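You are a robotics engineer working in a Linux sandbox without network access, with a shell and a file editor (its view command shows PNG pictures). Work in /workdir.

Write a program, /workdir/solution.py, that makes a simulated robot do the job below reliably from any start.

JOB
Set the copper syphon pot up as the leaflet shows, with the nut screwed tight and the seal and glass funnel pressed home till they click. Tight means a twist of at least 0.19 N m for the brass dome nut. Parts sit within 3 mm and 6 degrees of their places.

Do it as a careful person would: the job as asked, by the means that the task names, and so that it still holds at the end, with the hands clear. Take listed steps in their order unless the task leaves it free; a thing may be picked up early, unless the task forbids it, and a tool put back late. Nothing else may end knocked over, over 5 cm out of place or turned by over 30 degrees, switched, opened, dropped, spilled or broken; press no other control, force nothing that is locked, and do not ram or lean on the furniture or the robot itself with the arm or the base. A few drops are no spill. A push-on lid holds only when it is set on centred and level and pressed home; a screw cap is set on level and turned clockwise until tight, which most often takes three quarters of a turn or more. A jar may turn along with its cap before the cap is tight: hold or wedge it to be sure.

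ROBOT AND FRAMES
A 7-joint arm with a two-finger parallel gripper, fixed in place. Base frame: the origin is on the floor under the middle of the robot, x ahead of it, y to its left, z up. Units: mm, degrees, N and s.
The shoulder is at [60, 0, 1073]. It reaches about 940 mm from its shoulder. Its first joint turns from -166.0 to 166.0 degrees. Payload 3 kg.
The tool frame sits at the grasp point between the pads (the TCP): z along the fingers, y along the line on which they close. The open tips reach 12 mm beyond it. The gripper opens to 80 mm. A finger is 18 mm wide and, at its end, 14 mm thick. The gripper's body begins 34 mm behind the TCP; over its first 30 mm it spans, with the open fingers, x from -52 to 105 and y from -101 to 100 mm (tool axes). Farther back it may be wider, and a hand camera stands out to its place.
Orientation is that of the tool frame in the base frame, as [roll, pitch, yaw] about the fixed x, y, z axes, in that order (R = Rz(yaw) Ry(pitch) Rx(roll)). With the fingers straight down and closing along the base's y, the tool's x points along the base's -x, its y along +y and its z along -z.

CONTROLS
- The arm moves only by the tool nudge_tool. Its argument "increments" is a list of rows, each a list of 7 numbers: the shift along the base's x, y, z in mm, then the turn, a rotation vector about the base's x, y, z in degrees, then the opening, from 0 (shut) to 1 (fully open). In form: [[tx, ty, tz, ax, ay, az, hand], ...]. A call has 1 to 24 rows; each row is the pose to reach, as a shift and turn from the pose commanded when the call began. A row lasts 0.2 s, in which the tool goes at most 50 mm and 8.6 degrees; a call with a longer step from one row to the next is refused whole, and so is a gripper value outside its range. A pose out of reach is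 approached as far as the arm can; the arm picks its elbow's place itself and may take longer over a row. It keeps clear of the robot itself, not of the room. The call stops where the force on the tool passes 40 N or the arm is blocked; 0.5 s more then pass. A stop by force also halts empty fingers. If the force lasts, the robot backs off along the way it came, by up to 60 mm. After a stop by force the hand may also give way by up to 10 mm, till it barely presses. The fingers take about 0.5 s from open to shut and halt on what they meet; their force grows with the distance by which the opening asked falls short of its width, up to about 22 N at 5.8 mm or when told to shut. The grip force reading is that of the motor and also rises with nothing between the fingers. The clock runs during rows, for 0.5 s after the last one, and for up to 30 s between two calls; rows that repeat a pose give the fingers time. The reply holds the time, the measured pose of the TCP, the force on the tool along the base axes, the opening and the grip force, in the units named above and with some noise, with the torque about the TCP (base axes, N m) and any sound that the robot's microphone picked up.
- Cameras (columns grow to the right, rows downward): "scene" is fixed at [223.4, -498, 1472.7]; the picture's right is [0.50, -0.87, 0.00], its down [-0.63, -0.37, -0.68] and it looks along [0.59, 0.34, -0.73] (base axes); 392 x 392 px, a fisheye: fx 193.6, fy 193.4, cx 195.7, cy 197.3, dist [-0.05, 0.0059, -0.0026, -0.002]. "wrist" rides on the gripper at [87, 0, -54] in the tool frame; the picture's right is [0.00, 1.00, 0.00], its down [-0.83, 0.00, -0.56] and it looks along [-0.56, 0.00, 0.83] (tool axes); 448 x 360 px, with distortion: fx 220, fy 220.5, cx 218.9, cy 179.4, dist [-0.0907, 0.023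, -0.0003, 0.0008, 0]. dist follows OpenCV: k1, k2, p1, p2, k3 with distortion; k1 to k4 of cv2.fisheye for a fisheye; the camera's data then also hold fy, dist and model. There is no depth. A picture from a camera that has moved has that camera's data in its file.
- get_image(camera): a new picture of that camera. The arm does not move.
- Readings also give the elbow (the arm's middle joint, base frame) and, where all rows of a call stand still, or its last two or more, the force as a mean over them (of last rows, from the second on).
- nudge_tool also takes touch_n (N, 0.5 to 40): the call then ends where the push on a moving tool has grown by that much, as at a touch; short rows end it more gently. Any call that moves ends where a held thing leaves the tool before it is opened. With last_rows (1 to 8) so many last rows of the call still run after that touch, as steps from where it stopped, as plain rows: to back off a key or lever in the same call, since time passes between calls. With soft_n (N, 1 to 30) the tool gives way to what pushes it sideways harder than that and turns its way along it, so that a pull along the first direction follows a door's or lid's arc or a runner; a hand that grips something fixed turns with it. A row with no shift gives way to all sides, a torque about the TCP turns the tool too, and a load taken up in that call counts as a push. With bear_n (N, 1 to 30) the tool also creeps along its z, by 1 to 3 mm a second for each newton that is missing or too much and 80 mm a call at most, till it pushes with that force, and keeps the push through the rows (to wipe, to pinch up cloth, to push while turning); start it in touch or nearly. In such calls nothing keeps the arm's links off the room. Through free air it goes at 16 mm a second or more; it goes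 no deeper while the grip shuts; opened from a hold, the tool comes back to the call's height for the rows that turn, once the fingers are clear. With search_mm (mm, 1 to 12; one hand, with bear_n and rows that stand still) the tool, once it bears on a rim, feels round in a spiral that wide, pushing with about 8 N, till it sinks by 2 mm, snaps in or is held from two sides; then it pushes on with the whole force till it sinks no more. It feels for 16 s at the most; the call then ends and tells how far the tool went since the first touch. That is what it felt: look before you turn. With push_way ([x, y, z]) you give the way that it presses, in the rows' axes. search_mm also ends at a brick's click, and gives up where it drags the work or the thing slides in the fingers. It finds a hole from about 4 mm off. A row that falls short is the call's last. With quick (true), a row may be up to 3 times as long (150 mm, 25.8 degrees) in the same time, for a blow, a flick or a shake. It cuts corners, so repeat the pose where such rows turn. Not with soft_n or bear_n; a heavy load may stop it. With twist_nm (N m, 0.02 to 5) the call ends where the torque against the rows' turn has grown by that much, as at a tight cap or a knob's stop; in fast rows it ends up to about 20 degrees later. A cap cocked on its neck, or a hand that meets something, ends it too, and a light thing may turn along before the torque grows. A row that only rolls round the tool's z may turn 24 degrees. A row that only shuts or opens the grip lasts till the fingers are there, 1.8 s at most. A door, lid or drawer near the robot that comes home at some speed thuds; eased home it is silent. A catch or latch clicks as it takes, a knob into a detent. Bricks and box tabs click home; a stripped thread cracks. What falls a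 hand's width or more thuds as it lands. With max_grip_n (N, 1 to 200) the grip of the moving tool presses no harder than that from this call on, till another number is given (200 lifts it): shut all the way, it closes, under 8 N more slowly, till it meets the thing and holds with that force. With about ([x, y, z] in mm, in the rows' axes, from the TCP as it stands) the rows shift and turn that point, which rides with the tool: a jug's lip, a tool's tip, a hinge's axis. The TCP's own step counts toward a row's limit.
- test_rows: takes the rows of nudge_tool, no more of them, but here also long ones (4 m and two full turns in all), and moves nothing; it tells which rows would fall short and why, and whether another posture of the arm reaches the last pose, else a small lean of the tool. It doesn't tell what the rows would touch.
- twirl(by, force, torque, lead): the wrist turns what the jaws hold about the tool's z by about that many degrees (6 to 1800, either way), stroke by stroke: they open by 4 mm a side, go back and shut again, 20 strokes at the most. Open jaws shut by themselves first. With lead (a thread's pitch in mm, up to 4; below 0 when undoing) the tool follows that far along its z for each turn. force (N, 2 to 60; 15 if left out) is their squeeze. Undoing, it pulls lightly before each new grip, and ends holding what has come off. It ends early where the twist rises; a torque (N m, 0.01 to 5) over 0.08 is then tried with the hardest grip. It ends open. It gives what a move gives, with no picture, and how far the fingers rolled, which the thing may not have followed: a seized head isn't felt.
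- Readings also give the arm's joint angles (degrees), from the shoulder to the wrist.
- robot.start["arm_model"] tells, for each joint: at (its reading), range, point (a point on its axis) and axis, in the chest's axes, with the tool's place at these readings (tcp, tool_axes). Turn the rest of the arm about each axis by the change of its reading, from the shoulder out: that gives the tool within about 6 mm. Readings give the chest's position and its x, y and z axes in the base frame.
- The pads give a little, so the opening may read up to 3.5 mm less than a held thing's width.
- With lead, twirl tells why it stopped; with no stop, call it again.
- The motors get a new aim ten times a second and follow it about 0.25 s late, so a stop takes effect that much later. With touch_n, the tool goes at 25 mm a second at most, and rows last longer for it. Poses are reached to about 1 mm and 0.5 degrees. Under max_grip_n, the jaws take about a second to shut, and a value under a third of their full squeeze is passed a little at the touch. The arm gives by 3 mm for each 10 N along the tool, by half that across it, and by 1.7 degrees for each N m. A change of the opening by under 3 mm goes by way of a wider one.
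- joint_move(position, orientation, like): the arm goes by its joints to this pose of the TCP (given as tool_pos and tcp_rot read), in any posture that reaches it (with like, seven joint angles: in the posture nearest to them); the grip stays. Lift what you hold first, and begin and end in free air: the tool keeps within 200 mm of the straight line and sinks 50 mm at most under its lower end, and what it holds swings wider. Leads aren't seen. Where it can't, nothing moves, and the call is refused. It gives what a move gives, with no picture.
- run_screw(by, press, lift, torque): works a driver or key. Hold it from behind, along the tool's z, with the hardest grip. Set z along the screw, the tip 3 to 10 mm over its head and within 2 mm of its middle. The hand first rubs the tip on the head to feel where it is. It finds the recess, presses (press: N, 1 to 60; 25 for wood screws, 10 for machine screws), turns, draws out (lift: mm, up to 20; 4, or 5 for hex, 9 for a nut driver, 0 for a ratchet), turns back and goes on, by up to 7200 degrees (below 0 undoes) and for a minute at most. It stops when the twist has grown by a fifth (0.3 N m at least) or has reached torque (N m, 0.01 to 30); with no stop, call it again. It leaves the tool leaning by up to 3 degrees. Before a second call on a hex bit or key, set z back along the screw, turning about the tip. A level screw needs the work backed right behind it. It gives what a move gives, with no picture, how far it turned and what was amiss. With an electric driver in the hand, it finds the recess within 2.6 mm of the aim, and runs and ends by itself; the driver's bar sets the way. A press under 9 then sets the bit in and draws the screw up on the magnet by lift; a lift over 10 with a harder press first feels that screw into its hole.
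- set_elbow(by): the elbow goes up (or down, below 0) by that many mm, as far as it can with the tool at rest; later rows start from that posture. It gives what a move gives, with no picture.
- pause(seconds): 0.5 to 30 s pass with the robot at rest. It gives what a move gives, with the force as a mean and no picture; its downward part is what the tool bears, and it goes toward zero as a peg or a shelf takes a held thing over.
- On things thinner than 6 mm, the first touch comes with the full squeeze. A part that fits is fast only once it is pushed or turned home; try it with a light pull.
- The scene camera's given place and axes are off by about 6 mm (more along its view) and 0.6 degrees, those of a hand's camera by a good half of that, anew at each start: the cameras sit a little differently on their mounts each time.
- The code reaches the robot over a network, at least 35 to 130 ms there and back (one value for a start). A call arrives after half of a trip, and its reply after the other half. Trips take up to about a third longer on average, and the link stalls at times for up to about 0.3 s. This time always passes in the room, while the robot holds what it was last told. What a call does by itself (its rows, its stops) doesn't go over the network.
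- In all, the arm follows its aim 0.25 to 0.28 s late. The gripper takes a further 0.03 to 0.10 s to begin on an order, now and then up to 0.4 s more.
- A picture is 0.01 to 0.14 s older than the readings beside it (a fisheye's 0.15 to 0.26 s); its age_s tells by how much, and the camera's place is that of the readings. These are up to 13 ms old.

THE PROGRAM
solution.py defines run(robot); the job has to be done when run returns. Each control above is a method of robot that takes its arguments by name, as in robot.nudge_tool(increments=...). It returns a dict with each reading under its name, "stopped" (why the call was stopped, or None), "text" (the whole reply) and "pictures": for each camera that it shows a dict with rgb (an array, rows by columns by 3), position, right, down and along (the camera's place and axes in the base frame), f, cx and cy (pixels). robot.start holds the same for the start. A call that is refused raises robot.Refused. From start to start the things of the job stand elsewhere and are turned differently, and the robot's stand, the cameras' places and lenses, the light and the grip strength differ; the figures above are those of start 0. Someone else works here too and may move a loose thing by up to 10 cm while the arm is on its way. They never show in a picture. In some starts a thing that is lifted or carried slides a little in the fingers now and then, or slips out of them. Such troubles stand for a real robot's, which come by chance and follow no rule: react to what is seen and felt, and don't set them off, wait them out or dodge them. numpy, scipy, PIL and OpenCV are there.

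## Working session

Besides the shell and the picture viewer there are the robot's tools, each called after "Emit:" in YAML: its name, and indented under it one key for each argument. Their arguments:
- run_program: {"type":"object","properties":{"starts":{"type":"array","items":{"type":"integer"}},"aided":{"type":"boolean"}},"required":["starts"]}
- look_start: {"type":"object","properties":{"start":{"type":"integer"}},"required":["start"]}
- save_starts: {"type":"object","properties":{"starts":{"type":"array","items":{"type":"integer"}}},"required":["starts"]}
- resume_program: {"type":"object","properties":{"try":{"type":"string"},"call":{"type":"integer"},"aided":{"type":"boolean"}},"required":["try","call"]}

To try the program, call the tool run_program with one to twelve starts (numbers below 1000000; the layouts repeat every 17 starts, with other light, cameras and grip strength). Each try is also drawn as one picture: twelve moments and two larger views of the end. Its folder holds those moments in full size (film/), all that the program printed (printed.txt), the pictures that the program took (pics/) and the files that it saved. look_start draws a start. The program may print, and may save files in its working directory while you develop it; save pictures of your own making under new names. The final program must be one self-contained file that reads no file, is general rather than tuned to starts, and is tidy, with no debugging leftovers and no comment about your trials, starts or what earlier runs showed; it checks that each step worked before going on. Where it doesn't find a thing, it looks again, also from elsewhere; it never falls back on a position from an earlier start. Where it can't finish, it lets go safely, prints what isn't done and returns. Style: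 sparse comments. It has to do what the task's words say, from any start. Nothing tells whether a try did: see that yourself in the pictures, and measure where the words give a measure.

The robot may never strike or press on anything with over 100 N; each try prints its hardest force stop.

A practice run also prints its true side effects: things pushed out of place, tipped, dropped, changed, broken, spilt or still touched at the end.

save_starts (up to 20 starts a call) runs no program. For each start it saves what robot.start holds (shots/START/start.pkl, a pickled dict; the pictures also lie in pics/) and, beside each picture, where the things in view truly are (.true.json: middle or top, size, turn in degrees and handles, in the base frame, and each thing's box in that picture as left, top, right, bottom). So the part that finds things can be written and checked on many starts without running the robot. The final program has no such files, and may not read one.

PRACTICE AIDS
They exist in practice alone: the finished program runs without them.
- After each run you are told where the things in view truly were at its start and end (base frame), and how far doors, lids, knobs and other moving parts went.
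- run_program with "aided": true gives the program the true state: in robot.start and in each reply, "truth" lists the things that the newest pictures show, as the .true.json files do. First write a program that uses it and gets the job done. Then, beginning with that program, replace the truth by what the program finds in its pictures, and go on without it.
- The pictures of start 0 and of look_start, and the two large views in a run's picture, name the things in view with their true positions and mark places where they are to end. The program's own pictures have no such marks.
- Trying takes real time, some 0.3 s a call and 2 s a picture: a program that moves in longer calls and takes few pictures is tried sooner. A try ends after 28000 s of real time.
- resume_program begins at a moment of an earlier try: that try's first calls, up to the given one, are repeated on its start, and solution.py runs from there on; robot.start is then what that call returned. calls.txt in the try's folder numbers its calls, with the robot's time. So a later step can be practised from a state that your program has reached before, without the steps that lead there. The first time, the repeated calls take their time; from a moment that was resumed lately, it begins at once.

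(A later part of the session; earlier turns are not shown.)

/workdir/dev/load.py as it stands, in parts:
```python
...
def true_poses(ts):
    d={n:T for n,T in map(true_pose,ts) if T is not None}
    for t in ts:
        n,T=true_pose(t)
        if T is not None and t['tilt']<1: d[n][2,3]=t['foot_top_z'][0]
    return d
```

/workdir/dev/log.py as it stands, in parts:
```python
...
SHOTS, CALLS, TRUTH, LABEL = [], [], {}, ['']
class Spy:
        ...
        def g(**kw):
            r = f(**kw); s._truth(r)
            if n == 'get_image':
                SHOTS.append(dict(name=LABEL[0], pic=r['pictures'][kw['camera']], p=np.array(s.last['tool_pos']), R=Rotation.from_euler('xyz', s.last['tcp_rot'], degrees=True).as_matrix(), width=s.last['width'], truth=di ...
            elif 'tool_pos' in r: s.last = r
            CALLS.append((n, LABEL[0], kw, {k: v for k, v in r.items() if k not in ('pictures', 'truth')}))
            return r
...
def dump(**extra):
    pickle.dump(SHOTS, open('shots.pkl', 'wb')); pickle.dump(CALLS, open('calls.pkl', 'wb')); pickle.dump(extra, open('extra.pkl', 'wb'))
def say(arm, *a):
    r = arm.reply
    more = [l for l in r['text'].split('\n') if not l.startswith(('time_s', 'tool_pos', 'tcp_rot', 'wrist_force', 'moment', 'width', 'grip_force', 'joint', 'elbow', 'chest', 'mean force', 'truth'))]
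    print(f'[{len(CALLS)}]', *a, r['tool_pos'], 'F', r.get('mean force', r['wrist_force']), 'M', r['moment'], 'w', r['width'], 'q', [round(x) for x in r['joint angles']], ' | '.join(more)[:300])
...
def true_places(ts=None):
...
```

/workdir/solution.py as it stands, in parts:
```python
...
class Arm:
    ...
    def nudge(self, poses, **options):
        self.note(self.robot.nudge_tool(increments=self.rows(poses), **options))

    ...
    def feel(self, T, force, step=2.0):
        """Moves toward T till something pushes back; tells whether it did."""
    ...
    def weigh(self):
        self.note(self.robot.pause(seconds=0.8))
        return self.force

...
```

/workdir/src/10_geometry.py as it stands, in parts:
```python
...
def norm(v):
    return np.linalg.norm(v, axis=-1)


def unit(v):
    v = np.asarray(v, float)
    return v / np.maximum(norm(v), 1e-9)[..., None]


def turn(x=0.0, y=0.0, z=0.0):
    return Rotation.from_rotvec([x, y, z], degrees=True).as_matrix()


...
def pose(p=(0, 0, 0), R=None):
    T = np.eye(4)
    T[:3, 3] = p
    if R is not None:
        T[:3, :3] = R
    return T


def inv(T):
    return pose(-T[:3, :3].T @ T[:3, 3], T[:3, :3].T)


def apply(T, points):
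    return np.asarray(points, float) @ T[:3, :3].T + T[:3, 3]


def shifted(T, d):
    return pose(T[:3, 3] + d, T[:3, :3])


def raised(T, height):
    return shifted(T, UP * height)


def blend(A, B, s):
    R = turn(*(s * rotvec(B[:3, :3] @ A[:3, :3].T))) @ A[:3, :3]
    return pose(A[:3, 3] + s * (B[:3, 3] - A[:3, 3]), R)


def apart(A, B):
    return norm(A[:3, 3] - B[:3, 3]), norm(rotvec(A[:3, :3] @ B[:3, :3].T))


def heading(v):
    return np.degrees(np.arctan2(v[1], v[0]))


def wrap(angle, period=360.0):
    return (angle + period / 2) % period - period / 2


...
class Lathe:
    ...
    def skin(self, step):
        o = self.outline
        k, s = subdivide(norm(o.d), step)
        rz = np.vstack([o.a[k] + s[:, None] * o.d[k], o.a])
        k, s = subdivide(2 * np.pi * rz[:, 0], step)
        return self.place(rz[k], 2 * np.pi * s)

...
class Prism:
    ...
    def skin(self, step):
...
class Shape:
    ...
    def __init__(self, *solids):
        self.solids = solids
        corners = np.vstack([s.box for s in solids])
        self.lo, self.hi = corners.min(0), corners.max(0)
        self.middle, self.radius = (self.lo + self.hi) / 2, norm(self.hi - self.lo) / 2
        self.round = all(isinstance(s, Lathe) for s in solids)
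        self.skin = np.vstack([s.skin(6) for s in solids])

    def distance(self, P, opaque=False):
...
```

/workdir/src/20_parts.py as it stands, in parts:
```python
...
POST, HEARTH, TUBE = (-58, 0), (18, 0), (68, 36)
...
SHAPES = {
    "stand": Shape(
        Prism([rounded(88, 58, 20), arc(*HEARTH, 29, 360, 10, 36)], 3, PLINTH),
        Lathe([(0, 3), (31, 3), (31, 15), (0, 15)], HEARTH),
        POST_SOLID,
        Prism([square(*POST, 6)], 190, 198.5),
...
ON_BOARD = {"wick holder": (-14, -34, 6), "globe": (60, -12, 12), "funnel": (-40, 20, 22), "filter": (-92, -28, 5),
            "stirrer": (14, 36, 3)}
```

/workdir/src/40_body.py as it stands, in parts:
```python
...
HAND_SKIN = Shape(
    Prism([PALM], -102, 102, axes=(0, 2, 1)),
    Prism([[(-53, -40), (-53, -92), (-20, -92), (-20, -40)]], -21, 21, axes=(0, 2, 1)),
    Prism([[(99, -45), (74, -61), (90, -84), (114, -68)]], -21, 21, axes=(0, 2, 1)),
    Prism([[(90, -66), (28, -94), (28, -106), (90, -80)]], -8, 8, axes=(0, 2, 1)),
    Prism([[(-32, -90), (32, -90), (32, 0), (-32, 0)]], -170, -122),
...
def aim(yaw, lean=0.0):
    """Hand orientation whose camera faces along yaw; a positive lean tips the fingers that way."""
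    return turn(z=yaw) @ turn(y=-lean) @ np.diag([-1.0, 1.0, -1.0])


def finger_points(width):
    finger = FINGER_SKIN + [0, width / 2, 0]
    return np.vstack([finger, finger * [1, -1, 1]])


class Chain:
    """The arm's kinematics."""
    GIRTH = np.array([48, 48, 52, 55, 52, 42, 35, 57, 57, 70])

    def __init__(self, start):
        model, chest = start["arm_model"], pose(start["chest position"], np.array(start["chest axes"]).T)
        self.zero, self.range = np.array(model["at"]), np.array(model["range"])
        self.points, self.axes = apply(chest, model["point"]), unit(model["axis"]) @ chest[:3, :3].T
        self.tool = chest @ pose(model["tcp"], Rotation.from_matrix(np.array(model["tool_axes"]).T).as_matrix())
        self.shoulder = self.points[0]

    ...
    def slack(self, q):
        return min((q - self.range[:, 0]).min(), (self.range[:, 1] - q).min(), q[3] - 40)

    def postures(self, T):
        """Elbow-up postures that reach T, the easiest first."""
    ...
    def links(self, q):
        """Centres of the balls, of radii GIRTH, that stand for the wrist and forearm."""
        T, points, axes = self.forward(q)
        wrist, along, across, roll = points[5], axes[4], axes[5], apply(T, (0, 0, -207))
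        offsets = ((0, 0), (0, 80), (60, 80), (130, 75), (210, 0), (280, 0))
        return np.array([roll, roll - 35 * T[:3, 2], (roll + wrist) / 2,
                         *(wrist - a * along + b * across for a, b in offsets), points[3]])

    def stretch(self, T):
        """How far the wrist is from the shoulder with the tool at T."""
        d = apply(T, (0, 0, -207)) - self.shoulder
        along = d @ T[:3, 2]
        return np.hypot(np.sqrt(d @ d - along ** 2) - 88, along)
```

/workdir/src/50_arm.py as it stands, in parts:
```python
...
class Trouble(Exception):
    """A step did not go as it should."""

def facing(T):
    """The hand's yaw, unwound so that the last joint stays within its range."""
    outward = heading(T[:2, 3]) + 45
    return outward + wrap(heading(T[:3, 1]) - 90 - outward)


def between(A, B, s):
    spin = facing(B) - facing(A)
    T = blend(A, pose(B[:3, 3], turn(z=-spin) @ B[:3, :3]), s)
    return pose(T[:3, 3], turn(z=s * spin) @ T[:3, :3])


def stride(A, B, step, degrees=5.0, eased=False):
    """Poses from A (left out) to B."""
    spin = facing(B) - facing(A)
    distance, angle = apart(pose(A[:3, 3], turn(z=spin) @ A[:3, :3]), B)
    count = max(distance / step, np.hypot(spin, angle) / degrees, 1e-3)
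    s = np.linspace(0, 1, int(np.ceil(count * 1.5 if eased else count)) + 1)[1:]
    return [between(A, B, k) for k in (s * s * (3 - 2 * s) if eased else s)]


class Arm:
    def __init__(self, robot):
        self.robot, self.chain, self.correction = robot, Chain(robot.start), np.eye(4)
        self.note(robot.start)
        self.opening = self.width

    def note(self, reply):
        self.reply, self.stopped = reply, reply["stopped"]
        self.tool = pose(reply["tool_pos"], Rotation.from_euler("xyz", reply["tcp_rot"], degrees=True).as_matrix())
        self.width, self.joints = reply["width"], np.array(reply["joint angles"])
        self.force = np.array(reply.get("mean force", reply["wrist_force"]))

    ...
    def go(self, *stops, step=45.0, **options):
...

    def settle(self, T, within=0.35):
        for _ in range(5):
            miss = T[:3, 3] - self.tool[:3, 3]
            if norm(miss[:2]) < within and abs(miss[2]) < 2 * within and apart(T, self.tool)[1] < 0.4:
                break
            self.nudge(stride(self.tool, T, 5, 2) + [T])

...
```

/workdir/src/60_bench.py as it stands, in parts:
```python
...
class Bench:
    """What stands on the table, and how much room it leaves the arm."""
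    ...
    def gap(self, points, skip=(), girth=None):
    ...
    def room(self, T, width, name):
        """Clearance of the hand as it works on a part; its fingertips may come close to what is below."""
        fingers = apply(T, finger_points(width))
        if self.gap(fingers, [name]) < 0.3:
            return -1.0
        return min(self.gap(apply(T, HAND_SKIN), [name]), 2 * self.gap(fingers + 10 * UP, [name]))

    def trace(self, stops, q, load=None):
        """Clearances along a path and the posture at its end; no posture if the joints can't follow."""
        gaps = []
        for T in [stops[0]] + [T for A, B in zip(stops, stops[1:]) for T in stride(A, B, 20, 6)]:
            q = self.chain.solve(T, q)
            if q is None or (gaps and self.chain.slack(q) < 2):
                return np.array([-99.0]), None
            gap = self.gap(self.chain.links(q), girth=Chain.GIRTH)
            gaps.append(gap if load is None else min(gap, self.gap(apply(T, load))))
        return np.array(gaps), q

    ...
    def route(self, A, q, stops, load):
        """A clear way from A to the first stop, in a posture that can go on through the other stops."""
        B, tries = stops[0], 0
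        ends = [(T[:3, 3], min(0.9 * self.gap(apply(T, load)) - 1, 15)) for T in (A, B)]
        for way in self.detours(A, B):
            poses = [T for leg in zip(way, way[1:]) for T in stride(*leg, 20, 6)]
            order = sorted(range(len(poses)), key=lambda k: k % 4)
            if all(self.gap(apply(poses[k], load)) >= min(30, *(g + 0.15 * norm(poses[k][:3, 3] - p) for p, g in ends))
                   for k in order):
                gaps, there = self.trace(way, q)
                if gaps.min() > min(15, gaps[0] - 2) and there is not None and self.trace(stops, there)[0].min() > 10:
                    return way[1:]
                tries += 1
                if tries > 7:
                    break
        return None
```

```bash
cd /workdir; python - <<'E'
s=open('src/50_arm.py').read()
a=s.index('def facing'); b=s.index('class Arm')
s=s[:a]+s[b:]
s=s.replace('''    def settle(self''','''    def swing(self, T, q):
        orientation = Rotation.from_matrix(T[:3, :3]).as_euler("xyz", degrees=True)
        self.note(self.robot.joint_move(position=T[:3, 3].tolist(), orientation=orientation.tolist(), like=q.tolist()))

    def settle(self''')
open('src/50_arm.py','w').write(s)
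s=open('src/40_body.py').read()
s=s.replace('''def finger_points''','''def facing(T):
    """The hand's yaw, unwound so that the last joint stays within its range."""
    outward = heading(T[:2, 3]) + 45
    return outward + wrap(heading(T[:3, 1]) - 90 - outward)


def stride(A, B, step, degrees=5.0, eased=False):
    """Poses from A (left out) to B."""
    spin = facing(B) - facing(A)
    spin = wrap(spin) if abs(spin) > 320 else spin
    unspun = pose(B[:3, 3], turn(z=-spin) @ B[:3, :3])
    distance, angle = apart(A, unspun)
    count = max(distance / step, np.hypot(spin, angle) / degrees, 1e-3)
    shares = np.linspace(0, 1, int(np.ceil(count * 1.5 if eased else count)) + 1)[1:]
    poses = []
    for s in shares ** 2 * (3 - 2 * shares) if eased else shares:
        T = blend(A, unspun, s)
        poses.append(pose(T[:3, 3], turn(z=s * spin) @ T[:3, :3]))
    return poses


def backed(T, distance):
    return shifted(T, -distance * T[:3, 2])


def finger_points''')
open('src/40_body.py','w').write(s)
s=open('src/60_bench.py').read()
s+='''
    def aloft(self, T, load):
        """A pose with the hand turned as at T, high over the table and near the robot."""
        out = T[:2, 3] - self.chain.shoulder[:2]
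        drop = -(load @ T[2, :3]).min()
        return pose((*(self.chain.shoulder[:2] + unit(out) * min(norm(out), 620)), self.table + 420 + drop), T[:3, :3])

    def posture(self, stops):
        """A posture in which the arm can work through these stops, or None."""
        for q in self.chain.postures(stops[0]):
            gaps, end = self.trace(stops, q)
            if gaps.min() > 20 and min(self.chain.slack(q), self.chain.slack(end)) > 8:
                return q
        return None

    def best(self, options):
        """Of (merit, stops) pairs, the best that the arm can reach."""
        for merit, stops in sorted(options, key=lambda option: -option[0])[:30]:
            if self.posture(stops) is not None:
                return merit, stops
        return -99.0, None
'''
open('src/60_bench.py','w').write(s)
E
cat > src/70_job.py <<'E'


# ---------------------------------------------------------------- the job

class Step:
    """One panel of the leaflet.

    The part is held at `grip`, where it is `width` wide, with the hand at one of `leans`, and drawn `lift` upward.
    It is lowered by `rise` onto the point `seat` of the part named `onto`, which it enters `entry` above its seat.
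    """

    def __init__(self, name, onto, seat, grip, width, leans, lift, rise, entry, back=0.0):
        self.name, self.onto, self.seat, self.grip, self.width = name, onto, seat, grip, width
        self.leans, self.lift, self.rise, self.entry, self.back = leans, lift, rise, entry, back
        self.wide = min(80, width + (14 if back else 24))


STEPS = [
    Step("burner", "stand", (*HEARTH, 15), (0, 0, 23), 56, (15, 22), 40, 25, 4),
    Step("wick holder", "burner", (0, 0, 25), (0, 0, 29), 10.4, (-60, -55, -65), 22, 30, 13, back=4),
    Step("snuffer", "wick holder", (0, 0, 24), (0, 0, 17), 20, (10, 20), 40, 30, 15),
    Step("windscreen", "burner", (0, 0, 20), (0, 0, 46), 56.8, (15, 22), 40, 72, 10),
    Step("fork arm", "stand", (*POST, 190), (30, 0, 13.5), 18, (0,), 45, 38, 19),
    Step("nut", "stand", (*POST, 199), (0, 0, 15), 25.6, (0,), 45, 30, 10),
    Step("globe", "fork arm", (76, 0, -91), (0, 0, 116), 56, (15, 22, 30), 60, 12.5, 7),
    Step("seal", "globe", (0, 0, 102), (0, 0, 24), 42, (0,), 40, 30, 10),
    Step("funnel", "seal", (0, 0, -78), (0, 0, 200), 72, (22, 30), 115, 118, 98),
    Step("filter", "funnel", (0, 0, 100), (0, 0, 99), 13, (12, 20), 45, 130, 10),
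    Step("lid", "funnel", (0, 0, 205), (0, 0, 29), 16, (12, 20), 40, 25, 5),
    Step("stirrer", "stand", (*TUBE, 19), (0, 0, 126), 4, (50, 40, 60), 40, 60, 42),
]


class Job:
    def __init__(self, robot):
        self.robot, self.arm = robot, Arm(robot)
        self.bench = Bench(self.arm.chain)
        self.places = self.bench.places
        self.held = self.hold = None

    def load(self):
        points = [HAND_SKIN, finger_points(max(self.arm.opening, self.arm.width))]
        return np.vstack(points + ([apply(self.hold, SHAPES[self.held].skin)] if self.held else []))

    def travel(self, *stops):
        """Brings the hand to the first stop, in a posture that can go on through the others."""
        arm, bench, load = self.arm, self.bench, self.load()
        way = bench.route(arm.tool, arm.joints, stops, load)
        if way is None:
            q, high = bench.posture(stops), bench.aloft(stops[0], load)
            q = None if q is None else bench.trace([stops[0], high], q)[1]
            up = bench.route(arm.tool, arm.joints, [bench.aloft(arm.tool, load)], load)
            if q is None or up is None:
                raise Trouble("no clear way")
            arm.go(*up)
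            arm.swing(high, q)
            way = bench.route(arm.tool, arm.joints, stops, load)
            if way is None:
                raise Trouble("no clear way")
        arm.go(*way, step=35 if self.held else 45)

    def rate(self, step, stops, width, spent):
        strain = max(self.arm.chain.stretch(T) for T in stops)
        if strain > 712:
            return -99.0
        poses = [stops[0], blend(stops[0], stops[1], 0.6), *stops[1:]]
        return min(18, *(self.bench.room(T, width, step.name) for T in poses)) - 0.02 * spent - 0.15 * max(0, strain - 690)

    def pick_stops(self, step, place, yaw, lean):
        grasp = backed(pose(apply(place, step.grip), aim(yaw, lean)), step.back)
        ready = backed(grasp, 80 if step.back else 55)
        lifted = raised(grasp, step.lift)
        return [ready, grasp, lifted] + ([backed(lifted, 70)] if step.back else [])

    def pick_options(self, step, lean):
        place = self.places[step.name]
        easy = heading(place[:2, 3] - self.arm.chain.shoulder[:2]) + (180 if lean < 0 else 0)
        along = heading(place[:3, 0])
        if step.name == "fork arm":
            choices = [(along, 0), (along + 180, 0)]
        elif step.name == "stirrer":
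            choices = [(along + side + off, 8 * abs(off)) for side in (0, 180) for off in range(-45, 46, 5)]
        else:
            choices = [(easy + off, 0) for off in (range(-48, 49, 3) if step.back else range(-110, 200, 10))]
        options = []
        for yaw, spent in choices:
            stops = self.pick_stops(step, place, yaw, lean)
            options.append((self.rate(step, stops, step.wide, spent + abs(wrap(yaw - easy))), stops))
        return options

    def seat(self, step):
        return self.places[step.onto] @ pose(step.seat)

    def place_stops(self, step, hold, spin):
        home = self.seat(step) @ pose(R=turn(z=spin)) @ inv(hold)
        stops = [raised(home, step.rise), home, backed(home, 55)]
        if step.name == "globe":
            stops.insert(0, shifted(stops[0], 90 * self.seat(step)[:3, 0]))
        return stops

    def place_options(self, step, hold):
        spins = {"fork arm": [0], "stirrer": [0, 180]}.get(step.name, range(0, 360, 10))
        options = []
        for spin in spins:
            stops = self.place_stops(step, hold, spin)
            easy = heading(stops[0][:2, 3]) + (180 if step.back else 0)
            options.append((self.rate(step, stops, step.width + 8, abs(wrap(facing(stops[0]) - easy))), stops))
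        return options
E
cat > dev/lay.py <<'E'
exec(open('/workdir/dev/load.py').read())
import json
def layout(s):
    t={x['name']:x for c in('wrist','scene') for x in json.load(open(f'/workdir/shots/{s}/pics/000_{c}.true.json'))['things']}
    W=true_poses(t.values()); g=W['globe']; R=g[:3,:3]
    W['board']=pose(g[:3,3]-R@np.array(ON_BOARD['globe']),R)
    for k,v in ON_BOARD.items(): W[k]=W['board']@pose(v)
    W['stand']=pose((535,493,750),turn(z=-45)); return W
class Fake:
    def __init__(s,n): s.start=pickle.load(open(f'/workdir/shots/{n}/start.pkl','rb'))
ch=Chain(Fake(0).start)
E
cat > tmp/a.py <<'E'
exec(open('/workdir/dev/lay.py').read())
for s in map(int,sys.argv[1:]):
    j=Job(Fake(s)); j.places.update(layout(s)); print('start',s,sorted(set(SHAPES)-set(j.places)))
    for st in STEPS:
        t=time.time(); o=[]
        if st.name in j.places:
          for lean in st.leans:
            m,stops=j.bench.best(j.pick_options(st,lean))
            if stops is None: o.append(f'{lean}: none'); continue
            P=j.places[st.name]
            if st.name=='stirrer': P=pose(P[:3,3],turn(z=facing(stops[1])))
            m2,s2=j.bench.best(j.place_options(st,inv(stops[1])@P))
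            o.append(f'{lean}: pick {m:.1f}@{facing(stops[1]):.0f} place {m2:.1f}@{facing(s2[1]) if s2 else 0:.0f}')
        j.places[st.name]=j.seat(st)
        print('  ',st.name,' | '.join(o),f'{time.time()-t:.1f}s')
E
python tmp/a.py 0 10
```

```text
start 0 []
   burner 15: pick 16.6@-36 place 15.8@144 | 22: pick 15.8@144 place 15.5@164 5.5s
   wick holder -60: pick 7.6@234 place 17.7@234 | -55: pick 2.2@246 place 17.7@236 | -65: pick 5.3@231 place 17.6@241 9.6s
   snuffer 10: pick 18.0@38 place 17.0@91 | 20: pick 18.0@38 place 17.2@81 5.1s
   windscreen 15: pick 18.0@23 place 17.1@84 | 22: pick 18.0@23 place 17.1@84 4.6s
   fork arm 0: pick 16.5@148 place 16.2@135 0.3s
   nut 0: pick 17.0@8 place 18.0@47 2.2s
   globe 15: pick 14.9@108 place 17.9@38 | 22: pick 15.2@118 place 17.9@38 | 30: pick 16.8@118 place 17.9@38 4.7s
   seal 0: pick 18.0@46 place 17.9@38 2.7s
   funnel 22: none | 30: pick 18.0@65 place 17.9@45 13.7s
   filter 12: pick 18.0@69 place 12.5@39 | 20: pick 18.0@69 place -1.0@39 2.0s
   lid 12: pick 18.0@28 place 18.0@39 | 20: pick 18.0@28 place 18.0@39 2.2s
   stirrer 50: pick 7.3@15 place -2.9@135 | 40: pick 9.1@20 place -2.9@135 | 60: pick 1.6@10 place -3.2@135 4.3s
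start 10 []
   burner 15: pick 17.4@63 place 15.6@144 | 22: pick 17.2@73 place 15.5@164 4.6s
   wick holder -60: pick 9.7@204 place 17.6@243 | -55: pick 2.2@210 place 17.6@239 | -65: pick 4.8@210 place 17.6@239 5.7s
   snuffer 10: pick 18.0@39 place 17.1@86 | 20: pick 18.0@39 place 17.1@86 5.8s
   windscreen 15: pick 18.0@21 place 17.1@85 | 22: pick 18.0@21 place 17.3@75 5.1s
   fork arm 0: pick 1.4@116 place 16.2@135 0.4s
   nut 0: pick 18.0@48 place 17.9@52 2.7s
   globe 15: pick 17.4@90 place 17.9@29 | 22: pick 17.0@90 place 17.9@29 | 30: pick 9.8@100 place 17.9@39 7.8s
   seal 0: pick 18.0@32 place 18.0@40 2.3s
   funnel 22: pick 18.0@65 place 17.9@44 | 30: pick 18.0@65 place 17.9@44 1.9s
   filter 12: pick 17.3@40 place 12.5@39 | 20: pick 17.4@40 place -1.0@39 2.1s
   lid 12: pick 18.0@25 place 18.0@41 | 20: pick 18.0@25 place 18.0@41 2.5s
   stirrer 50: pick 4.7@-19 place -2.9@135 | 40: pick 10.3@81 place -2.9@135 | 60: pick -2.1@-19 place -3.1@135 5.6s
```

```bash
cd /workdir; python - <<'E'
s=open('src/10_geometry.py').read()
s=s.replace('''        self.skin = np.vstack([s.skin(6) for s in solids])
''','''        skin = np.vstack([s.skin(7) for s in solids])
        self.skin = skin[self.distance(skin) > -1]
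''')
open('src/10_geometry.py','w').write(s)
s=open('src/70_job.py').read()
s=s.replace("self.wide = min(80, width + (14 if back else 24))","self.wide, self.hemmed = min(80, width + (14 if leans[0] < 0 else 24)), leans[0] < 0")
s=s.replace("80 if step.back else 55","80 if step.hemmed else 55").replace("if step.back else []","if step.hemmed else []").replace("if step.back else range","if step.hemmed else range").replace("180 if step.back else 0","180 if step.hemmed else 0")
s=s.replace("(0, 0, 126), 4, (50, 40, 60), 40, 60, 42)","(0, 0, 127), 4, (50, 40, 60), 40, 60, 42, back=8)")
s=s.replace("step.width + 8,","step.width + 6,")
open('src/70_job.py','w').write(s)
E
cat > tmp/b.py <<'E'
exec(open('/workdir/dev/lay.py').read())
print(len(HAND_SKIN))
st=STEPS[4]
for s in range(17):
    j=Job(Fake(s)); j.places.update(layout(s)); W=j.places
    miss=sorted(set(SHAPES)-set(W))
    for k in STEPS[:4]: W[k.name]=j.seat(k)
    if 'fork arm' not in W: print(s,miss); continue
    F=W['fork arm']; rel=inv(W['board'])@F
    o=[]
    for side in (0,180):
      for lean in (0,15,30):
        S=j.pick_stops(st,F,heading(F[:3,0])+side,lean); T=raised(S[1],lean*.12)
        P=apply(T,HAND_SKIN)
        g=min((SHAPES[k].distance(apply(inv(X),P)).min(),k) for k,X in W.items() if k!='fork arm')
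        P=apply(T,finger_points(34))
        f=min((SHAPES[k].distance(apply(inv(X),P)).min(),k) for k,X in W.items() if k!='fork arm')
        o.append(f'{g[0]:.0f}{g[1][:4]}/{f[0]:.0f}')
    print(s,rel[:2,3].round(),round(heading(rel[:3,0])),o,miss)
E
python tmp/b.py
```

```text
3002
0 [-102. -161.] -7 ['26filt/57', '24boar/56', '18boar/55', '26filt/57', '13nut/59', '-7nut/59'] []
1 [ -45. -160.] -29 ['34glob/66', '28boar/63', '22boar/61', '34glob/66', '33glob/69', '34glob/70'] []
2 [ -15. -165.] -6 ['17glob/60', '19glob/59', '19boar/58', '17glob/60', '13nut/61', '-9nut/61'] []
3 [  22. -157.] -2 ['4glob/52', '4glob/52', '5glob/51', '4glob/52', '4glob/52', '-8stan/52'] []
4 [ -73. -155.] -34 ['34boar/64', '28boar/62', '21boar/59', '34boar/64', '29stan/68', '14stan/68'] []
5 [ -58. -158.] -43 ['41glob/72', '32boar/69', '18boar/65', '41glob/72', '43glob/75', '36nut/74'] []
6 [  65. -165.] 23 ['2glob/49', '4glob/52', '8glob/53', '2glob/49', '1glob/47', '-5stan/45'] []
7 [  26. -157.] -4 ['5glob/53', '5glob/52', '5glob/51', '5glob/53', '5glob/54', '-1nut/53'] []
8 [ -56. -129.] 0 ['14funn/32', '4filt/31', '-6filt/30', '14funn/32', '7glob/31', '-8nut/30'] []
9 [ -72. -137.] -37 ['29boar/53', '24boar/49', '18boar/47', '29boar/53', '32glob/56', '20stan/55'] []
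10 [  43. -156.] 0 ['2glob/51', '2glob/51', '2glob/50', '2glob/51', '2glob/51', '4glob/50'] []
11 [  -5. -171.] -17 ['26glob/69', '26glob/67', '23boar/66', '26glob/69', '26glob/71', '7stan/68'] []
12 [ -50. -160.] -6 ['27glob/56', '24boar/55', '18boar/54', '27glob/56', '22glob/57', '17glob/57'] []
13 [   7. -125.] 7 ['-24glob/25', '-14glob/27', '-3glob/26', '-24glob/25', '-33glob/23', '-35glob/22'] []
14 [  13. -137.] -11 ['-10glob/40', '-10glob/39', '-10glob/37', '-10glob/40', '-10glob/41', '-9glob/42'] []
15 [ -31. -158.] -12 ['19glob/57', '21glob/55', '18boar/54', '19glob/57', '19glob/59', '16stan/60'] []
16 [  50. -121.] -10 ['-19glob/29', '-29glob/26', '-31glob/25', '-19glob/29', '-10glob/31', '-3nut/31'] []
```

```bash
cd /workdir; cat > src/70_job.py <<'E'


# ---------------------------------------------------------------- the job

class Grip:
    """A way to hold a part: where, how wide it is there, the hand's lean and, unless it is round, the hand's yaws."""

    def __init__(self, point, width, lean, back=0.0, yaws=None, play=0):
        self.point, self.width, self.lean, self.back, self.yaws, self.play = point, width, lean, back, yaws, play
        self.level = lean < 0
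        self.wide = min(80, width + (14 if self.level else 24))


def grips(height, width, *leans, **options):
    return [Grip((0, 0, height), width, lean, **options) for lean in leans]


class Step:
    """One panel of the leaflet: a part is drawn `lift` upward and lowered by `rise` onto a point of another part."""

    def __init__(self, name, onto, seat, lift, rise, entry, ways):
        self.name, self.onto, self.seat, self.grips = name, onto, seat, ways
        self.lift, self.rise, self.entry = lift, rise, entry


STEPS = [
    Step("burner", "stand", (*HEARTH, 15), 40, 25, 4, grips(23, 56, 15, 22)),
    Step("wick holder", "burner", (0, 0, 25), 22, 30, 13, grips(29, 10.4, -60, -65, -55, back=4)),
    Step("snuffer", "wick holder", (0, 0, 24), 40, 30, 15, grips(17, 20, 10, 20)),
    Step("windscreen", "burner", (0, 0, 20), 40, 72, 10, grips(46, 56.8, 15, 22)),
    Step("fork arm", "stand", (*POST, 190), 45, 38, 19,
         [Grip((20.2, 0, 13.5), 68.3, 0, yaws=(90, -90)), Grip((30, 0, 13.5), 18, 0, yaws=(0, 180))]),
    Step("nut", "stand", (*POST, 199), 45, 30, 10, grips(15, 25.6, 0)),
    Step("globe", "fork arm", (76, 0, -91), 60, 12.5, 7, grips(116, 56, 15, 22, 30)),
    Step("seal", "globe", (0, 0, 102), 40, 30, 10, grips(24, 42, 0)),
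    Step("funnel", "seal", (0, 0, -78), 115, 118, 98, grips(200, 72, 22, 30)),
    Step("filter", "funnel", (0, 0, 100), 45, 130, 10, grips(99, 13, 12)),
    Step("lid", "funnel", (0, 0, 205), 40, 25, 5, grips(29, 16, 12, 20)),
    Step("stirrer", "stand", (*TUBE, 19), 40, 60, 42, grips(127, 4, 40, 50, 60, back=8, yaws=(0, 180), play=45)),
]


class Job:
    def __init__(self, robot):
        self.robot, self.arm = robot, Arm(robot)
        self.bench = Bench(self.arm.chain)
        self.places = self.bench.places
        self.held = self.hold = None

    def load(self):
        points = [HAND_SKIN, finger_points(max(self.arm.opening, self.arm.width))]
        return np.vstack(points + ([apply(self.hold, SHAPES[self.held].skin)] if self.held else []))

    def travel(self, *stops):
        """Brings the hand to the first stop, in a posture that can go on through the others."""
        arm, bench, load = self.arm, self.bench, self.load()
        way = bench.route(arm.tool, arm.joints, stops, load)
        if way is None:
            q, high = bench.posture(stops), bench.aloft(stops[0], load)
            q = None if q is None else bench.trace([stops[0], high], q)[1]
            up = bench.route(arm.tool, arm.joints, [bench.aloft(arm.tool, load)], load)
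            if q is None or up is None:
                raise Trouble("no clear way")
            arm.go(*up)
            arm.swing(high, q)
            way = bench.route(arm.tool, arm.joints, stops, load)
            if way is None:
                raise Trouble("no clear way")
        arm.go(*way, step=35 if self.held else 45)

    def rate(self, step, grip, stops, width, spent=0):
        strain = max(self.arm.chain.stretch(T) for T in stops)
        if strain > 712:
            return -99.0
        room = 18
        for T in (*stops[1:], stops[0], blend(stops[0], stops[1], 0.6)):
            room = min(room, self.bench.room(T, width, step.name)) if room > 0 else room
        spent += abs(wrap(facing(stops[1]) - heading(stops[1][:2, 3]) - 180 * grip.level))
        return room - 0.02 * spent - 0.15 * max(0, strain - 690)

    def pick_stops(self, step, grip, yaw):
        grasp = backed(pose(apply(self.places[step.name], grip.point), aim(yaw, grip.lean)), grip.back)
        lifted = raised(grasp, step.lift)
        return [backed(grasp, 80), grasp, lifted, backed(lifted, 70)] if grip.level else [backed(grasp, 55), grasp, lifted]

    def plan_pick(self, step, grip):
        place = self.places[step.name]
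        outward = heading(place[:2, 3] - self.arm.chain.shoulder[:2])
        if grip.yaws:
            choices = [(heading(place[:3, 0]) + yaw + off, 5 * abs(off))
                       for yaw in grip.yaws for off in range(-grip.play, grip.play + 1, 5)]
        else:
            choices = [(outward + off, 0) for off in (range(132, 229, 3) if grip.level else range(-110, 200, 10))]
        options = [(self.pick_stops(step, grip, yaw), spent) for yaw, spent in choices]
        return self.bench.best([(self.rate(step, grip, stops, grip.wide, spent), stops) for stops, spent in options])

    def seat(self, step):
        return self.places[step.onto] @ pose(step.seat)

    def place_stops(self, step, hold, spin):
        home = self.seat(step) @ pose(R=turn(z=spin)) @ inv(hold)
        stops = [raised(home, step.rise), home, backed(home, 55)]
        if step.name == "globe":
            stops.insert(0, shifted(stops[0], 90 * self.seat(step)[:3, 0]))
        return stops

    def plan_place(self, step, grip, hold):
        spins = {"fork arm": [0], "stirrer": [0, 180]}.get(step.name, range(0, 360, 12))
        options = [self.place_stops(step, hold, spin) for spin in spins]
        return self.bench.best([(self.rate(step, grip, stops, grip.width + 6), stops) for stops in options])

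    def expected_hold(self, step, grip, grasp):
        place = self.places[step.name]
        if grip.play:
            place = pose(place[:3, 3], turn(z=facing(grasp)))
        return inv(grasp) @ place

    def plan(self, step):
        """The grip that leaves most room both where the part stands and where it goes."""
        best = (-50, None, None)
        for grip in step.grips:
            merit, stops = self.plan_pick(step, grip)
            if merit > best[0]:
                merit = min(merit, self.plan_place(step, grip, self.expected_hold(step, grip, stops[1]))[0])
                best = max(best, (merit, grip, stops), key=lambda option: option[0])
            if best[0] > 7:
                break
        return best
E
cat > tmp/a.py <<'E'
exec(open('/workdir/dev/lay.py').read())
for s in map(int,sys.argv[1:]):
    j=Job(Fake(s)); j.places.update(layout(s)); o=[]; t=time.time()
    for st in STEPS:
        if st.name in j.places:
            m,g,stops=j.plan(st)
            o.append(f'{st.name[:4]} {m:.0f}/{st.grips.index(g)}@{facing(stops[1]):.0f}' if g else st.name+' NONE')
        j.places[st.name]=j.seat(st)
    print(s,' | '.join(o),f'{time.time()-t:.0f}s',flush=True)
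E
export OMP_NUM_THREADS=1 OPENBLAS_NUM_THREADS=1; (python tmp/a.py 0 1 2 3 4 5 6 7 8 & python tmp/a.py 9 10 11 12 13 14 15 16; wait) | sort -n
```

```text
0 burn 16/0@-36 | wick 8/0@234 | snuf 17/0@38 | wind 17/0@23 | fork 18/0@58 | nut 17/0@8 | glob 15/0@108 | seal 18/0@46 | funn 18/1@65 | filt 14/0@69 | lid 18/0@28 | stir 13/1@15 30s
1 burn 16/0@-36 | wick 9/0@237 | snuf 17/0@-6 | wind 17/0@23 | fork 17/0@34 | nut 18/0@49 | glob 17/0@131 | seal 18/0@38 | funn 18/0@68 | filt 14/0@72 | lid 11/1@95 | stir 14/1@3 29s
2 burn 7/0@-26 | wick 10/0@238 | snuf 17/0@28 | wind 17/0@26 | fork 18/0@56 | nut 18/0@54 | glob 17/0@91 | seal 18/0@54 | funn 18/0@68 | filt 14/0@72 | lid 12/1@95 | stir 14/1@-3 32s
3 burn 15/0@114 | wick 10/0@235 | snuf 17/0@43 | wind 17/0@25 | fork 18/0@56 | nut 18/0@48 | glob 18/0@82 | seal 18/0@34 | funn 17/0@68 | filt 14/0@73 | lid 18/0@26 | stir 13/1@8 17s
4 burn 16/0@-45 | wick 10/0@253 | snuf 17/0@52 | wind 17/0@25 | fork 18/0@41 | nut 18/0@46 | glob 15/0@119 | seal 18/0@38 | funn 18/0@67 | filt 14/0@70 | lid 18/0@27 | stir 15/1@5 13s
5 burn 16/0@135 | wick 8/0@237 | snuf 17/0@98 | wind 17/0@25 | fork 17/0@23 | nut 18/0@52 | glob 17/0@91 | seal 18/0@44 | funn 17/0@68 | filt 14/0@72 | lid 18/0@27 | stir 13/1@11 14s
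6 burn 16/0@-25 | wick 10/0@221 | snuf 17/0@43 | wind 17/0@22 | fork 18/0@66 | nut 18/0@49 | glob 18/0@72 | seal 18/0@31 | funn 18/0@68 | filt 14/0@53 | lid 18/0@27 | stir 13/1@93 24s
7 burn 14/0@64 | wick 10/0@230 | snuf 17/0@44 | wind 17/0@24 | fork 18/0@48 | nut 18/0@55 | glob 18/0@83 | seal 17/0@63 | funn 18/0@69 | filt 14/0@64 | lid 17/0@28 | stir 13/1@2 18s
8 burn 16/0@-27 | wick 5/0@223 | snuf 17/0@50 | wind 17/0@26 | fork 18/0@54 | nut NONE | glob 17/0@128 | seal 18/0@42 | funn 17/0@65 | filt 14/0@69 | lid 18/0@29 | stir 13/1@4 32s
9 burn 16/0@63 | wick 8/0@250 | snuf 17/0@37 | wind 17/0@22 | fork 17/0@32 | nut NONE | glob 15/0@99 | seal 18/0@29 | funn 18/1@66 | filt 14/0@70 | lid 18/0@28 | stir 13/1@19 46s
10 burn 16/0@53 | wick 10/0@204 | snuf 17/0@39 | wind 17/0@21 | fork 17/0@26 | nut 18/0@48 | glob 17/0@90 | seal 18/0@32 | funn 18/0@65 | filt 14/0@40 | lid 18/0@25 | stir 11/1@-19 16s
11 burn 15/0@-46 | wick 9/0@237 | snuf 17/0@40 | wind 17/0@24 | fork 18/0@47 | nut 18/0@46 | glob 17/0@91 | seal 18/0@30 | funn 18/0@68 | filt 14/0@72 | lid 18/0@30 | stir 14/1@-1 16s
12 burn 16/0@73 | wick 10/0@229 | snuf 17/0@51 | wind 17/0@23 | fork 18/0@44 | nut 18/0@51 | glob 18/0@78 | seal 18/0@35 | funn 18/0@65 | filt 14/0@60 | lid 18/0@28 | stir 13/1@-5 16s
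13 burn 16/0@125 | wick 8/0@219 | snuf 17/0@10 | wind 17/0@26 | fork 17/0@53 | nut 18/0@49 | glob 18/0@73 | seal 18/0@35 | funn 18/0@69 | filt 14/0@64 | lid 18/0@29 | stir 13/1@96 20s
14 burn 15/0@-25 | wick 10/0@221 | snuf 17/0@46 | wind 17/0@24 | fork 17/0@33 | nut 18/0@46 | glob 17/0@89 | seal 18/0@39 | funn 18/0@66 | filt 14/0@61 | lid 18/0@27 | stir 14/1@-16 16s
15 burn 15/0@-26 | wick 10/0@238 | snuf 17/0@41 | wind 17/0@23 | fork 18/0@48 | nut 18/0@51 | glob 18/0@81 | seal 18/0@33 | funn 16/0@68 | filt 14/0@72 | lid 18/0@29 | stir 13/1@10 17s
16 burn 16/0@-36 | wick 10/0@217 | snuf 17/0@47 | wind 17/0@24 | fork 15/0@29 | nut 18/0@54 | glob 18/0@64 | seal 18/0@33 | funn 18/0@69 | filt 14/0@54 | lid 18/0@28 | stir 14/1@99 24s
```

```bash
cd /workdir; cat > tmp/b.py <<'E'
exec(open('/workdir/dev/lay.py').read())
for s,n in ((8,5),(9,5),(1,10),(2,0)):
    j=Job(Fake(s)); j.places.update(layout(s)); W=j.places
    for k in STEPS[:n]: W[k.name]=j.seat(k)
    st=STEPS[n]; print(st.name,(inv(W['stand'])@W[st.name])[:3,3].round(),W[st.name][:3,3],(inv(W['board'])@W[st.name])[:3,3].round())
    for g in st.grips:
      for yaw in range(-60,250,20):
        S=j.pick_stops(st,g,yaw); P=ch.postures(S[0])
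        print(yaw,round(j.rate(st,g,S,g.wide)),[round(j.bench.trace(S,q)[0].min()) for q in P][:4],end='; ')
      print()
E
python tmp/b.py
```

```text
nut [-125.  -52.    0.] [410. 545. 750.] [  79. -155.    0.]
-60 5 [19, 19, 19, 19]; -40 -1 [19, 19, 19, 19]; -20 0 [19, 19, 19, 19]; 0 13 [19, 19, 19, 19]; 20 14 [19, 19, 19, 19]; 40 -1 [19, 19, 19, 19]; 60 -1 [19, 19, 19, 19]; 80 -2 [19, 19, 19, 19]; 100 -13 [19, 19, 19, 19]; 120 4 [19, 19, 19, 19]; 140 -1 [19, 19, 19, 19]; 160 -12 [19, 19, 19, 19]; 180 -14 [19, 19, 19, 19]; 200 2 [19, 19, 19, 19]; 220 -4 [19, 19, 19, 19]; 240 -4 [19, 19, 19, 19]; 
nut [  6. -93.   0.] [473. 423. 750.] [ 153. -285.    0.]
-60 -3 [10, 10, 10, 10]; -40 -3 [10, 10, 10, 10]; -20 -2 [10, 10, 10, 10]; 0 -5 [10, 10, 10, 10]; 20 9 [10, 10, 10, 10]; 40 13 [10, 10, 10, 10]; 60 8 [10, 10, 10, 10]; 80 4 [10, 10, 10, 10]; 100 -2 [10, 10, 10, 10]; 120 -3 [10, 10, 10, 10]; 140 -3 [10, 10, 10, 10]; 160 -3 [10, 10, 10, 10]; 180 -7 [10, 10, 10, 10]; 200 -6 [10, 10, 10, 10]; 220 -8 [10, 10, 10, 10]; 240 -4 [10, 10, 10, 10]; 
lid [143.  74.   0.] [688. 444. 750.] [ 389. -117.    0.]
-60 -13 [-53, -55, -54, -54]; -40 -7 [-52, -54, -50, -49]; -20 -2 [-53, -48, -44, -41]; 0 -2 [-47, -34, -33, -56]; 20 18 [-42, -27, -25, -53]; 40 -1 [-40, -53, -24, -52]; 60 -2 [-39, -52, -52, -24]; 80 2 [-36, -46, -47, -50]; 100 4 [-31, -36, -37, -38]; 120 -6 [-28, -26, -30, -30]; 140 -13 [-23, -22, -25, -26]; 160 -99 []; 180 -99 []; 200 -99 []; 220 -99 []; 240 -99 []; 
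-60 -17 [-52, -53, -56, -56]; -40 -9 [-53, -49, -54, -49]; -20 -2 [-39, -39, -40, -39]; 0 -2 [-32, -32, -32, -32]; 20 4 [-19, -7, -7, -36]; 40 -13 [-21, -41, -1, -53]; 60 -3 [-27, -44, -47, -9]; 80 3 [-33, -35, -25, -37]; 100 7 [-19, -21, -16, -21]; 120 -4 [-7, -6, -8, -8]; 140 -17 [1, 2, -4, -4]; 160 -99 []; 180 -99 []; 200 -99 []; 220 -99 []; 240 -99 []; 
burner [137. -16.   0.] [621. 385. 750.] [ 360. -182.    0.]
-60 -3 [41, 39, 50, 22]; -40 -2 [57, 60, 52, 60]; -20 0 [60, 60, 60, 60]; 0 -2 [60, 60, 60, 60]; 20 -1 [60, 60, 60, 52]; 40 -1 [60, 54, 60, 41]; 60 -2 [60, 56, 55, 49]; 80 -2 [60, 60, 60, 58]; 100 -3 [60, 60, 60, 60]; 120 -3 [60, 60, 60, 60]; 140 -3 [60, 60, 60, 60]; 160 -2 [60, 60, 60, 60]; 180 -3 [60, 60, 60, 59]; 200 -4 [53, 54, 57, 46]; 220 -4 [42, 44, 39, 52]; 240 -4 [32, 31, 26, 41]; 
-60 -3 [31, 30, 14, 3]; -40 -2 [44, 44, 44, 44]; -20 -2 [56, 56, 56, 56]; 0 0 [60, 60, 60, 60]; 20 -1 [60, 60, 60, 60]; 40 -1 [60, 60, 60, 49]; 60 -2 [57, 60, 53, 60]; 80 -2 [60, 60, 60, 60]; 100 -2 [60, 60, 60, 60]; 120 -3 [60, 60, 60, 60]; 140 -3 [60, 60, 60, 60]; 160 -4 [60, 60, 60, 60]; 180 -3 [60, 60, 60, 60]; 200 -5 [60, 60, 60, 56]; 220 -5 [41, 41, 40, 48]; 240 -4 [22, 21, 18, 29]; 
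```

```bash
cd /workdir; python - <<'E'
s=open('src/70_job.py').read()
s=s.replace("(14 if self.level else 24)","(14 if self.level else 18)").replace("range(-110, 200, 10)","range(-108, 200, 6)")
open('src/70_job.py','w').write(s)
s=open('src/60_bench.py').read()
s=s.replace("self.trace(stops, there)[0].min() > 10","self.trace(stops, there)[0].min() > 12").replace("gap = self.gap(self.chain.links(q), girth=Chain.GIRTH)\n            gaps.append(gap if load is None else min(gap, self.gap(apply(T, load))))","gaps.append(self.gap(self.chain.links(q), girth=Chain.GIRTH))").replace("def trace(self, stops, q, load=None)","def trace(self, stops, q)").replace("Clearances along a path and","The arm's clearances along a path and")
open('src/60_bench.py','w').write(s)
s=open('src/40_body.py').read()
s=s.replace("GIRTH = np.array([48, 48, 52,","GIRTH = np.array([35, 35, 50,")
open('src/40_body.py','w').write(s)
E
cat > dev/e3.py <<'E'

FIRST, LAST = 0, 5
def run(robot):
    j = Job(Spy(robot)); arm = j.arm; W = j.places
    def look(label):
        LABEL[0] = label; v = arm.look(); LABEL[0] = ''; return v
    def told(n):
        for t in TRUTH.values():
            if n.split()[0] in t['name']: print('   truth', t['name'], t['centre'], t['yaw'], t['tilt'], t['foot_top_z'])
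    try:
        if arm.tool[2, 3] < 1140: arm.go(pose((*arm.tool[:2, 3], 1150), arm.tool[:3, :3]))
        arm.go(pose((400, 400, 1200), aim(45))); look('over')
        W.update(true_places())
        W['stand'] = pose((535, 493, 750), turn(z=-45))
        for k, v in ON_BOARD.items():
            if k not in W: W[k] = W['board'] @ pose(v)
        for st in STEPS[:FIRST]: W[st.name] = j.seat(st)
        for st in STEPS[FIRST:LAST]:
            print('=====', st.name, 'call', len(CALLS))
            for _ in range(3):
                m, g, stops = j.plan(st); arm.opening = g.wide
                j.travel(*stops); look(st.name + ' ready'); told(st.name)
                new = true_places()[st.name]; d = apart(new, W[st.name])[0]; W[st.name] = new
                if d < 2.5: break
                print('MOVED', d)
            stops = j.pick_stops(st, g, facing(stops[1]))
            arm.settle(stops[0])
            if arm.feel(stops[1], 4, 5): say(arm, 'touched on approach')
            arm.settle(stops[1]); say(arm, 'at grasp', stops[1][:3, 3].round(1))
            arm.grip(0); say(arm, 'shut')
            j.hold = j.expected_hold(st, g, arm.tool); j.hold[1, 3] = (j.expected_hold(st, g, stops[1]))[1, 3]; j.held = st.name; del W[st.name]
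            arm.go(*stops[2:], step=12); say(arm, 'lifted', arm.weigh()); look(st.name + ' held'); told(st.name)
            m, stops = j.plan_place(st, g, j.hold)
            j.travel(*stops); say(arm, 'hover'); look(st.name + ' hover'); told(st.name)
            if st.name == 'globe': arm.settle(stops[0]); arm.feel(stops[1], 4, 5); say(arm, 'slid in')
            home = stops[-2]
            arm.go(raised(home, min(st.rise, st.entry + 5)), step=15); arm.settle(raised(home, min(st.rise, st.entry + 4))); say(arm, 'entry', home[:3, 3].round(1)); look(st.name + ' entry'); told(st.name)
            arm.feel(raised(home, -8), 3); say(arm, 'felt', (arm.tool[:3, 3] - home[:3, 3]).round(1), arm.weigh()); look(st.name + ' felt'); told(st.name)
            arm.nudge([arm.tool] * 5, bear_n=8, search_mm=4, push_way=[0, 0, -1]); say(arm, 'searched', (arm.tool[:3, 3] - home[:3, 3]).round(1)); say(arm, arm.weigh())
            arm.nudge([raised(arm.tool, max(0, arm.force[2]) / 2.5)] * 2); say(arm, 'eased', (arm.tool[:3, 3] - home[:3, 3]).round(1), arm.weigh())
            arm.grip(min(80, g.width + 8)); say(arm, 'opened', (arm.tool[:3, 3] - home[:3, 3]).round(1))
            W[st.name] = j.seat(st) if not g.play else home @ j.hold; j.held = None
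            arm.go(backed(arm.tool, 55), step=15); look(st.name + ' done'); told(st.name)
    except Trouble as e: say(arm, 'TROUBLE', e)
    finally: dump()
E
cat src/[1-7]*.py dev/log.py dev/e3.py > solution.py
```

```text
(no output)
```

Emit:
run_program:
  starts: [0]
  aided: true

```text
start 0: the program crashed; ended at 89 s after 50 calls; force stops 0; side effects: vac wick is still touched; picture: runs/011_start0/film.png
truly, at the start (base frame, mm): copper spirit burner middle [637.0, 396.0, 769.0], turned -35.0 degrees; white wick holder middle [415.0, 712.0, 775.0], turned -25.0 degrees; steel snuffer middle [492.0, 338.0, 761.0], turned -68.0 degrees; steel windscreen middle [672.0, 263.0, 777.0], turned -36.0 degrees; copper fork arm middle [318.0, 610.0, 754.0], turned -32.0 degrees; collared glass globe middle [491.0, 700.0, 818.0], turned -25.0 degrees; white cloth filter middle [347.0, 750.0, 803.0], turned -25.0 degrees; copper syphon lid middle [757.0, 378.0, 764.0], turned -56.0 degrees; round handled stirrer middle [470.0, 763.0, 823.0], turned -25.0 degrees; brass dome nut middle [420.0, 578.0, 761.0], turned -54.0 degrees; red rubber seal middle [451.0, 400.0, 760.0], turned -37.0 degrees; small glass funnel middle [415.0, 771.0, 877.0], turned -25.0 degrees; walnut syphon stand middle [535.0, 493.0, 854.0], turned -45.0 degrees; beech drying board middle [442.0, 736.0, 810.0], turned -25.0 degrees
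truly, at the end (base frame, mm): copper spirit burner middle [547.0, 479.0, 782.0], turned 147.0 degrees; white wick holder middle [333.0, 560.0, 1188.0], turned -25.0 degrees; steel snuffer middle [492.0, 338.0, 761.0], turned -68.0 degrees; steel windscreen middle [672.0, 263.0, 777.0], turned -36.0 degrees; copper fork arm middle [318.0, 610.0, 754.0], turned -32.0 degrees; collared glass globe middle [491.0, 699.0, 818.0], turned -25.0 degrees; white cloth filter middle [347.0, 750.0, 803.0], turned -25.0 degrees; copper syphon lid middle [757.0, 378.0, 764.0], turned -56.0 degrees; round handled stirrer middle [470.0, 763.0, 823.0], turned -25.0 degrees; red rubber seal middle [451.0, 400.0, 760.0], turned -37.0 degrees; small glass funnel middle [415.0, 771.0, 877.0], turned -25.0 degrees
pper spirit burner [548.0, 481.0, 782.0] 147.0 0 [763.0, 801.0]
[27] searched [-0.3 -0.9 -1.4] [547.6, 479.2, 786.2] F [-0.38, -1.36, 6.18] M [-0.03, 0.04, 0.02] w 55.8 q [16, 54, 31, 89, -14, 48, -104] the tool went since the first touch: [-0.5, -1.6, 0.3] | stopped in row 5: it sank and bears again, or is held from two sides; the commanded pose is now the measured one
[28] [ 0.02  0.62 -0.06] [547.6, 479.2, 786.2] F [0.02, 0.62, -0.06] M [0.01, 0.02, 0.0] w 55.8 q [16, 54, 31, 89, -14, 48, -104] 
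[30] eased [-0.3 -0.9 -1.4] [-0.1   0.47  0.34] [547.6, 479.2, 786.2] F [-0.1, 0.47, 0.34] M [-0.03, 0.01, 0.02] w 55.8 q [16, 54, 31, 89, -14, 48, -104] 
[31] opened [-0.3 -0.9 -1.4] [547.6, 479.2, 786.2] F [0.12, 0.06, 0.03] M [-0.02, -0.02, -0.03] w 63.5 q [16, 54, 31, 89, -14, 48, -104] 
   truth copper spirit burner [547.0, 479.0, 782.0] 147.0 0 [763.0, 801.0]
===== wick holder call 33
   truth white wick holder [415.0, 712.0, 775.0] -25.0 0 [756.0, 795.0]
[44] at grasp [413.  709.2 787. ] [412.7, 709.7, 785.9] F [-0.5, 0.6, 1.1] M [-0.01, -0.04, -0.02] w 24.7 q [42, 63, 26, 78, -151, 23, -48] 
[45] shut [412.8, 709.7, 785.8] F [-0.18, -0.08, -0.07] M [0.02, 0.01, -0.01] w 20.9 q [42, 63, 26, 78, -151, 23, -48] 
[47] lifted [ 0.01 -0.04 -0.19] [377.7, 659.6, 845.5] F [0.01, -0.04, -0.19] M [0.02, 0.0, 0.02] w 20.9 q [39, 46, 28, 99, -150, 27, -42] 
   truth white wick holder [379.0, 662.0, 835.0] -26.0 0 [816.0, 855.0]
Traceback (most recent call last):
  File "solution.py", line 917, in run
    j.travel(*stops); say(arm, 'hover'); look(st.name + ' hover'); told(st.name)
    ~~~~~~~~^^^^^^^^
  File "solution.py", line 785, in travel
    arm.swing(high, q)
    ~~~~~~~~~^^^^^^^^^
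  File "solution.py", line 593, in swing
    self.note(self.robot.joint_move(position=T[:3, 3].tolist(), orientation=orientation.tolist(), like=q.tolist()))
              ~~~~~~~~~~~~~~~~~~~~~^^^^^^^^^^^^^^^^^^^^^^^^^^^^^^^^^^^^^^^^^^^^^^^^^^^^^^^^^^^^^^^^^^^^^^^^^^^^^^^
  File "solution.py", line 862, in g
    r = f(**kw); s._truth(r)
Refused: it found no way there; nothing moved
```

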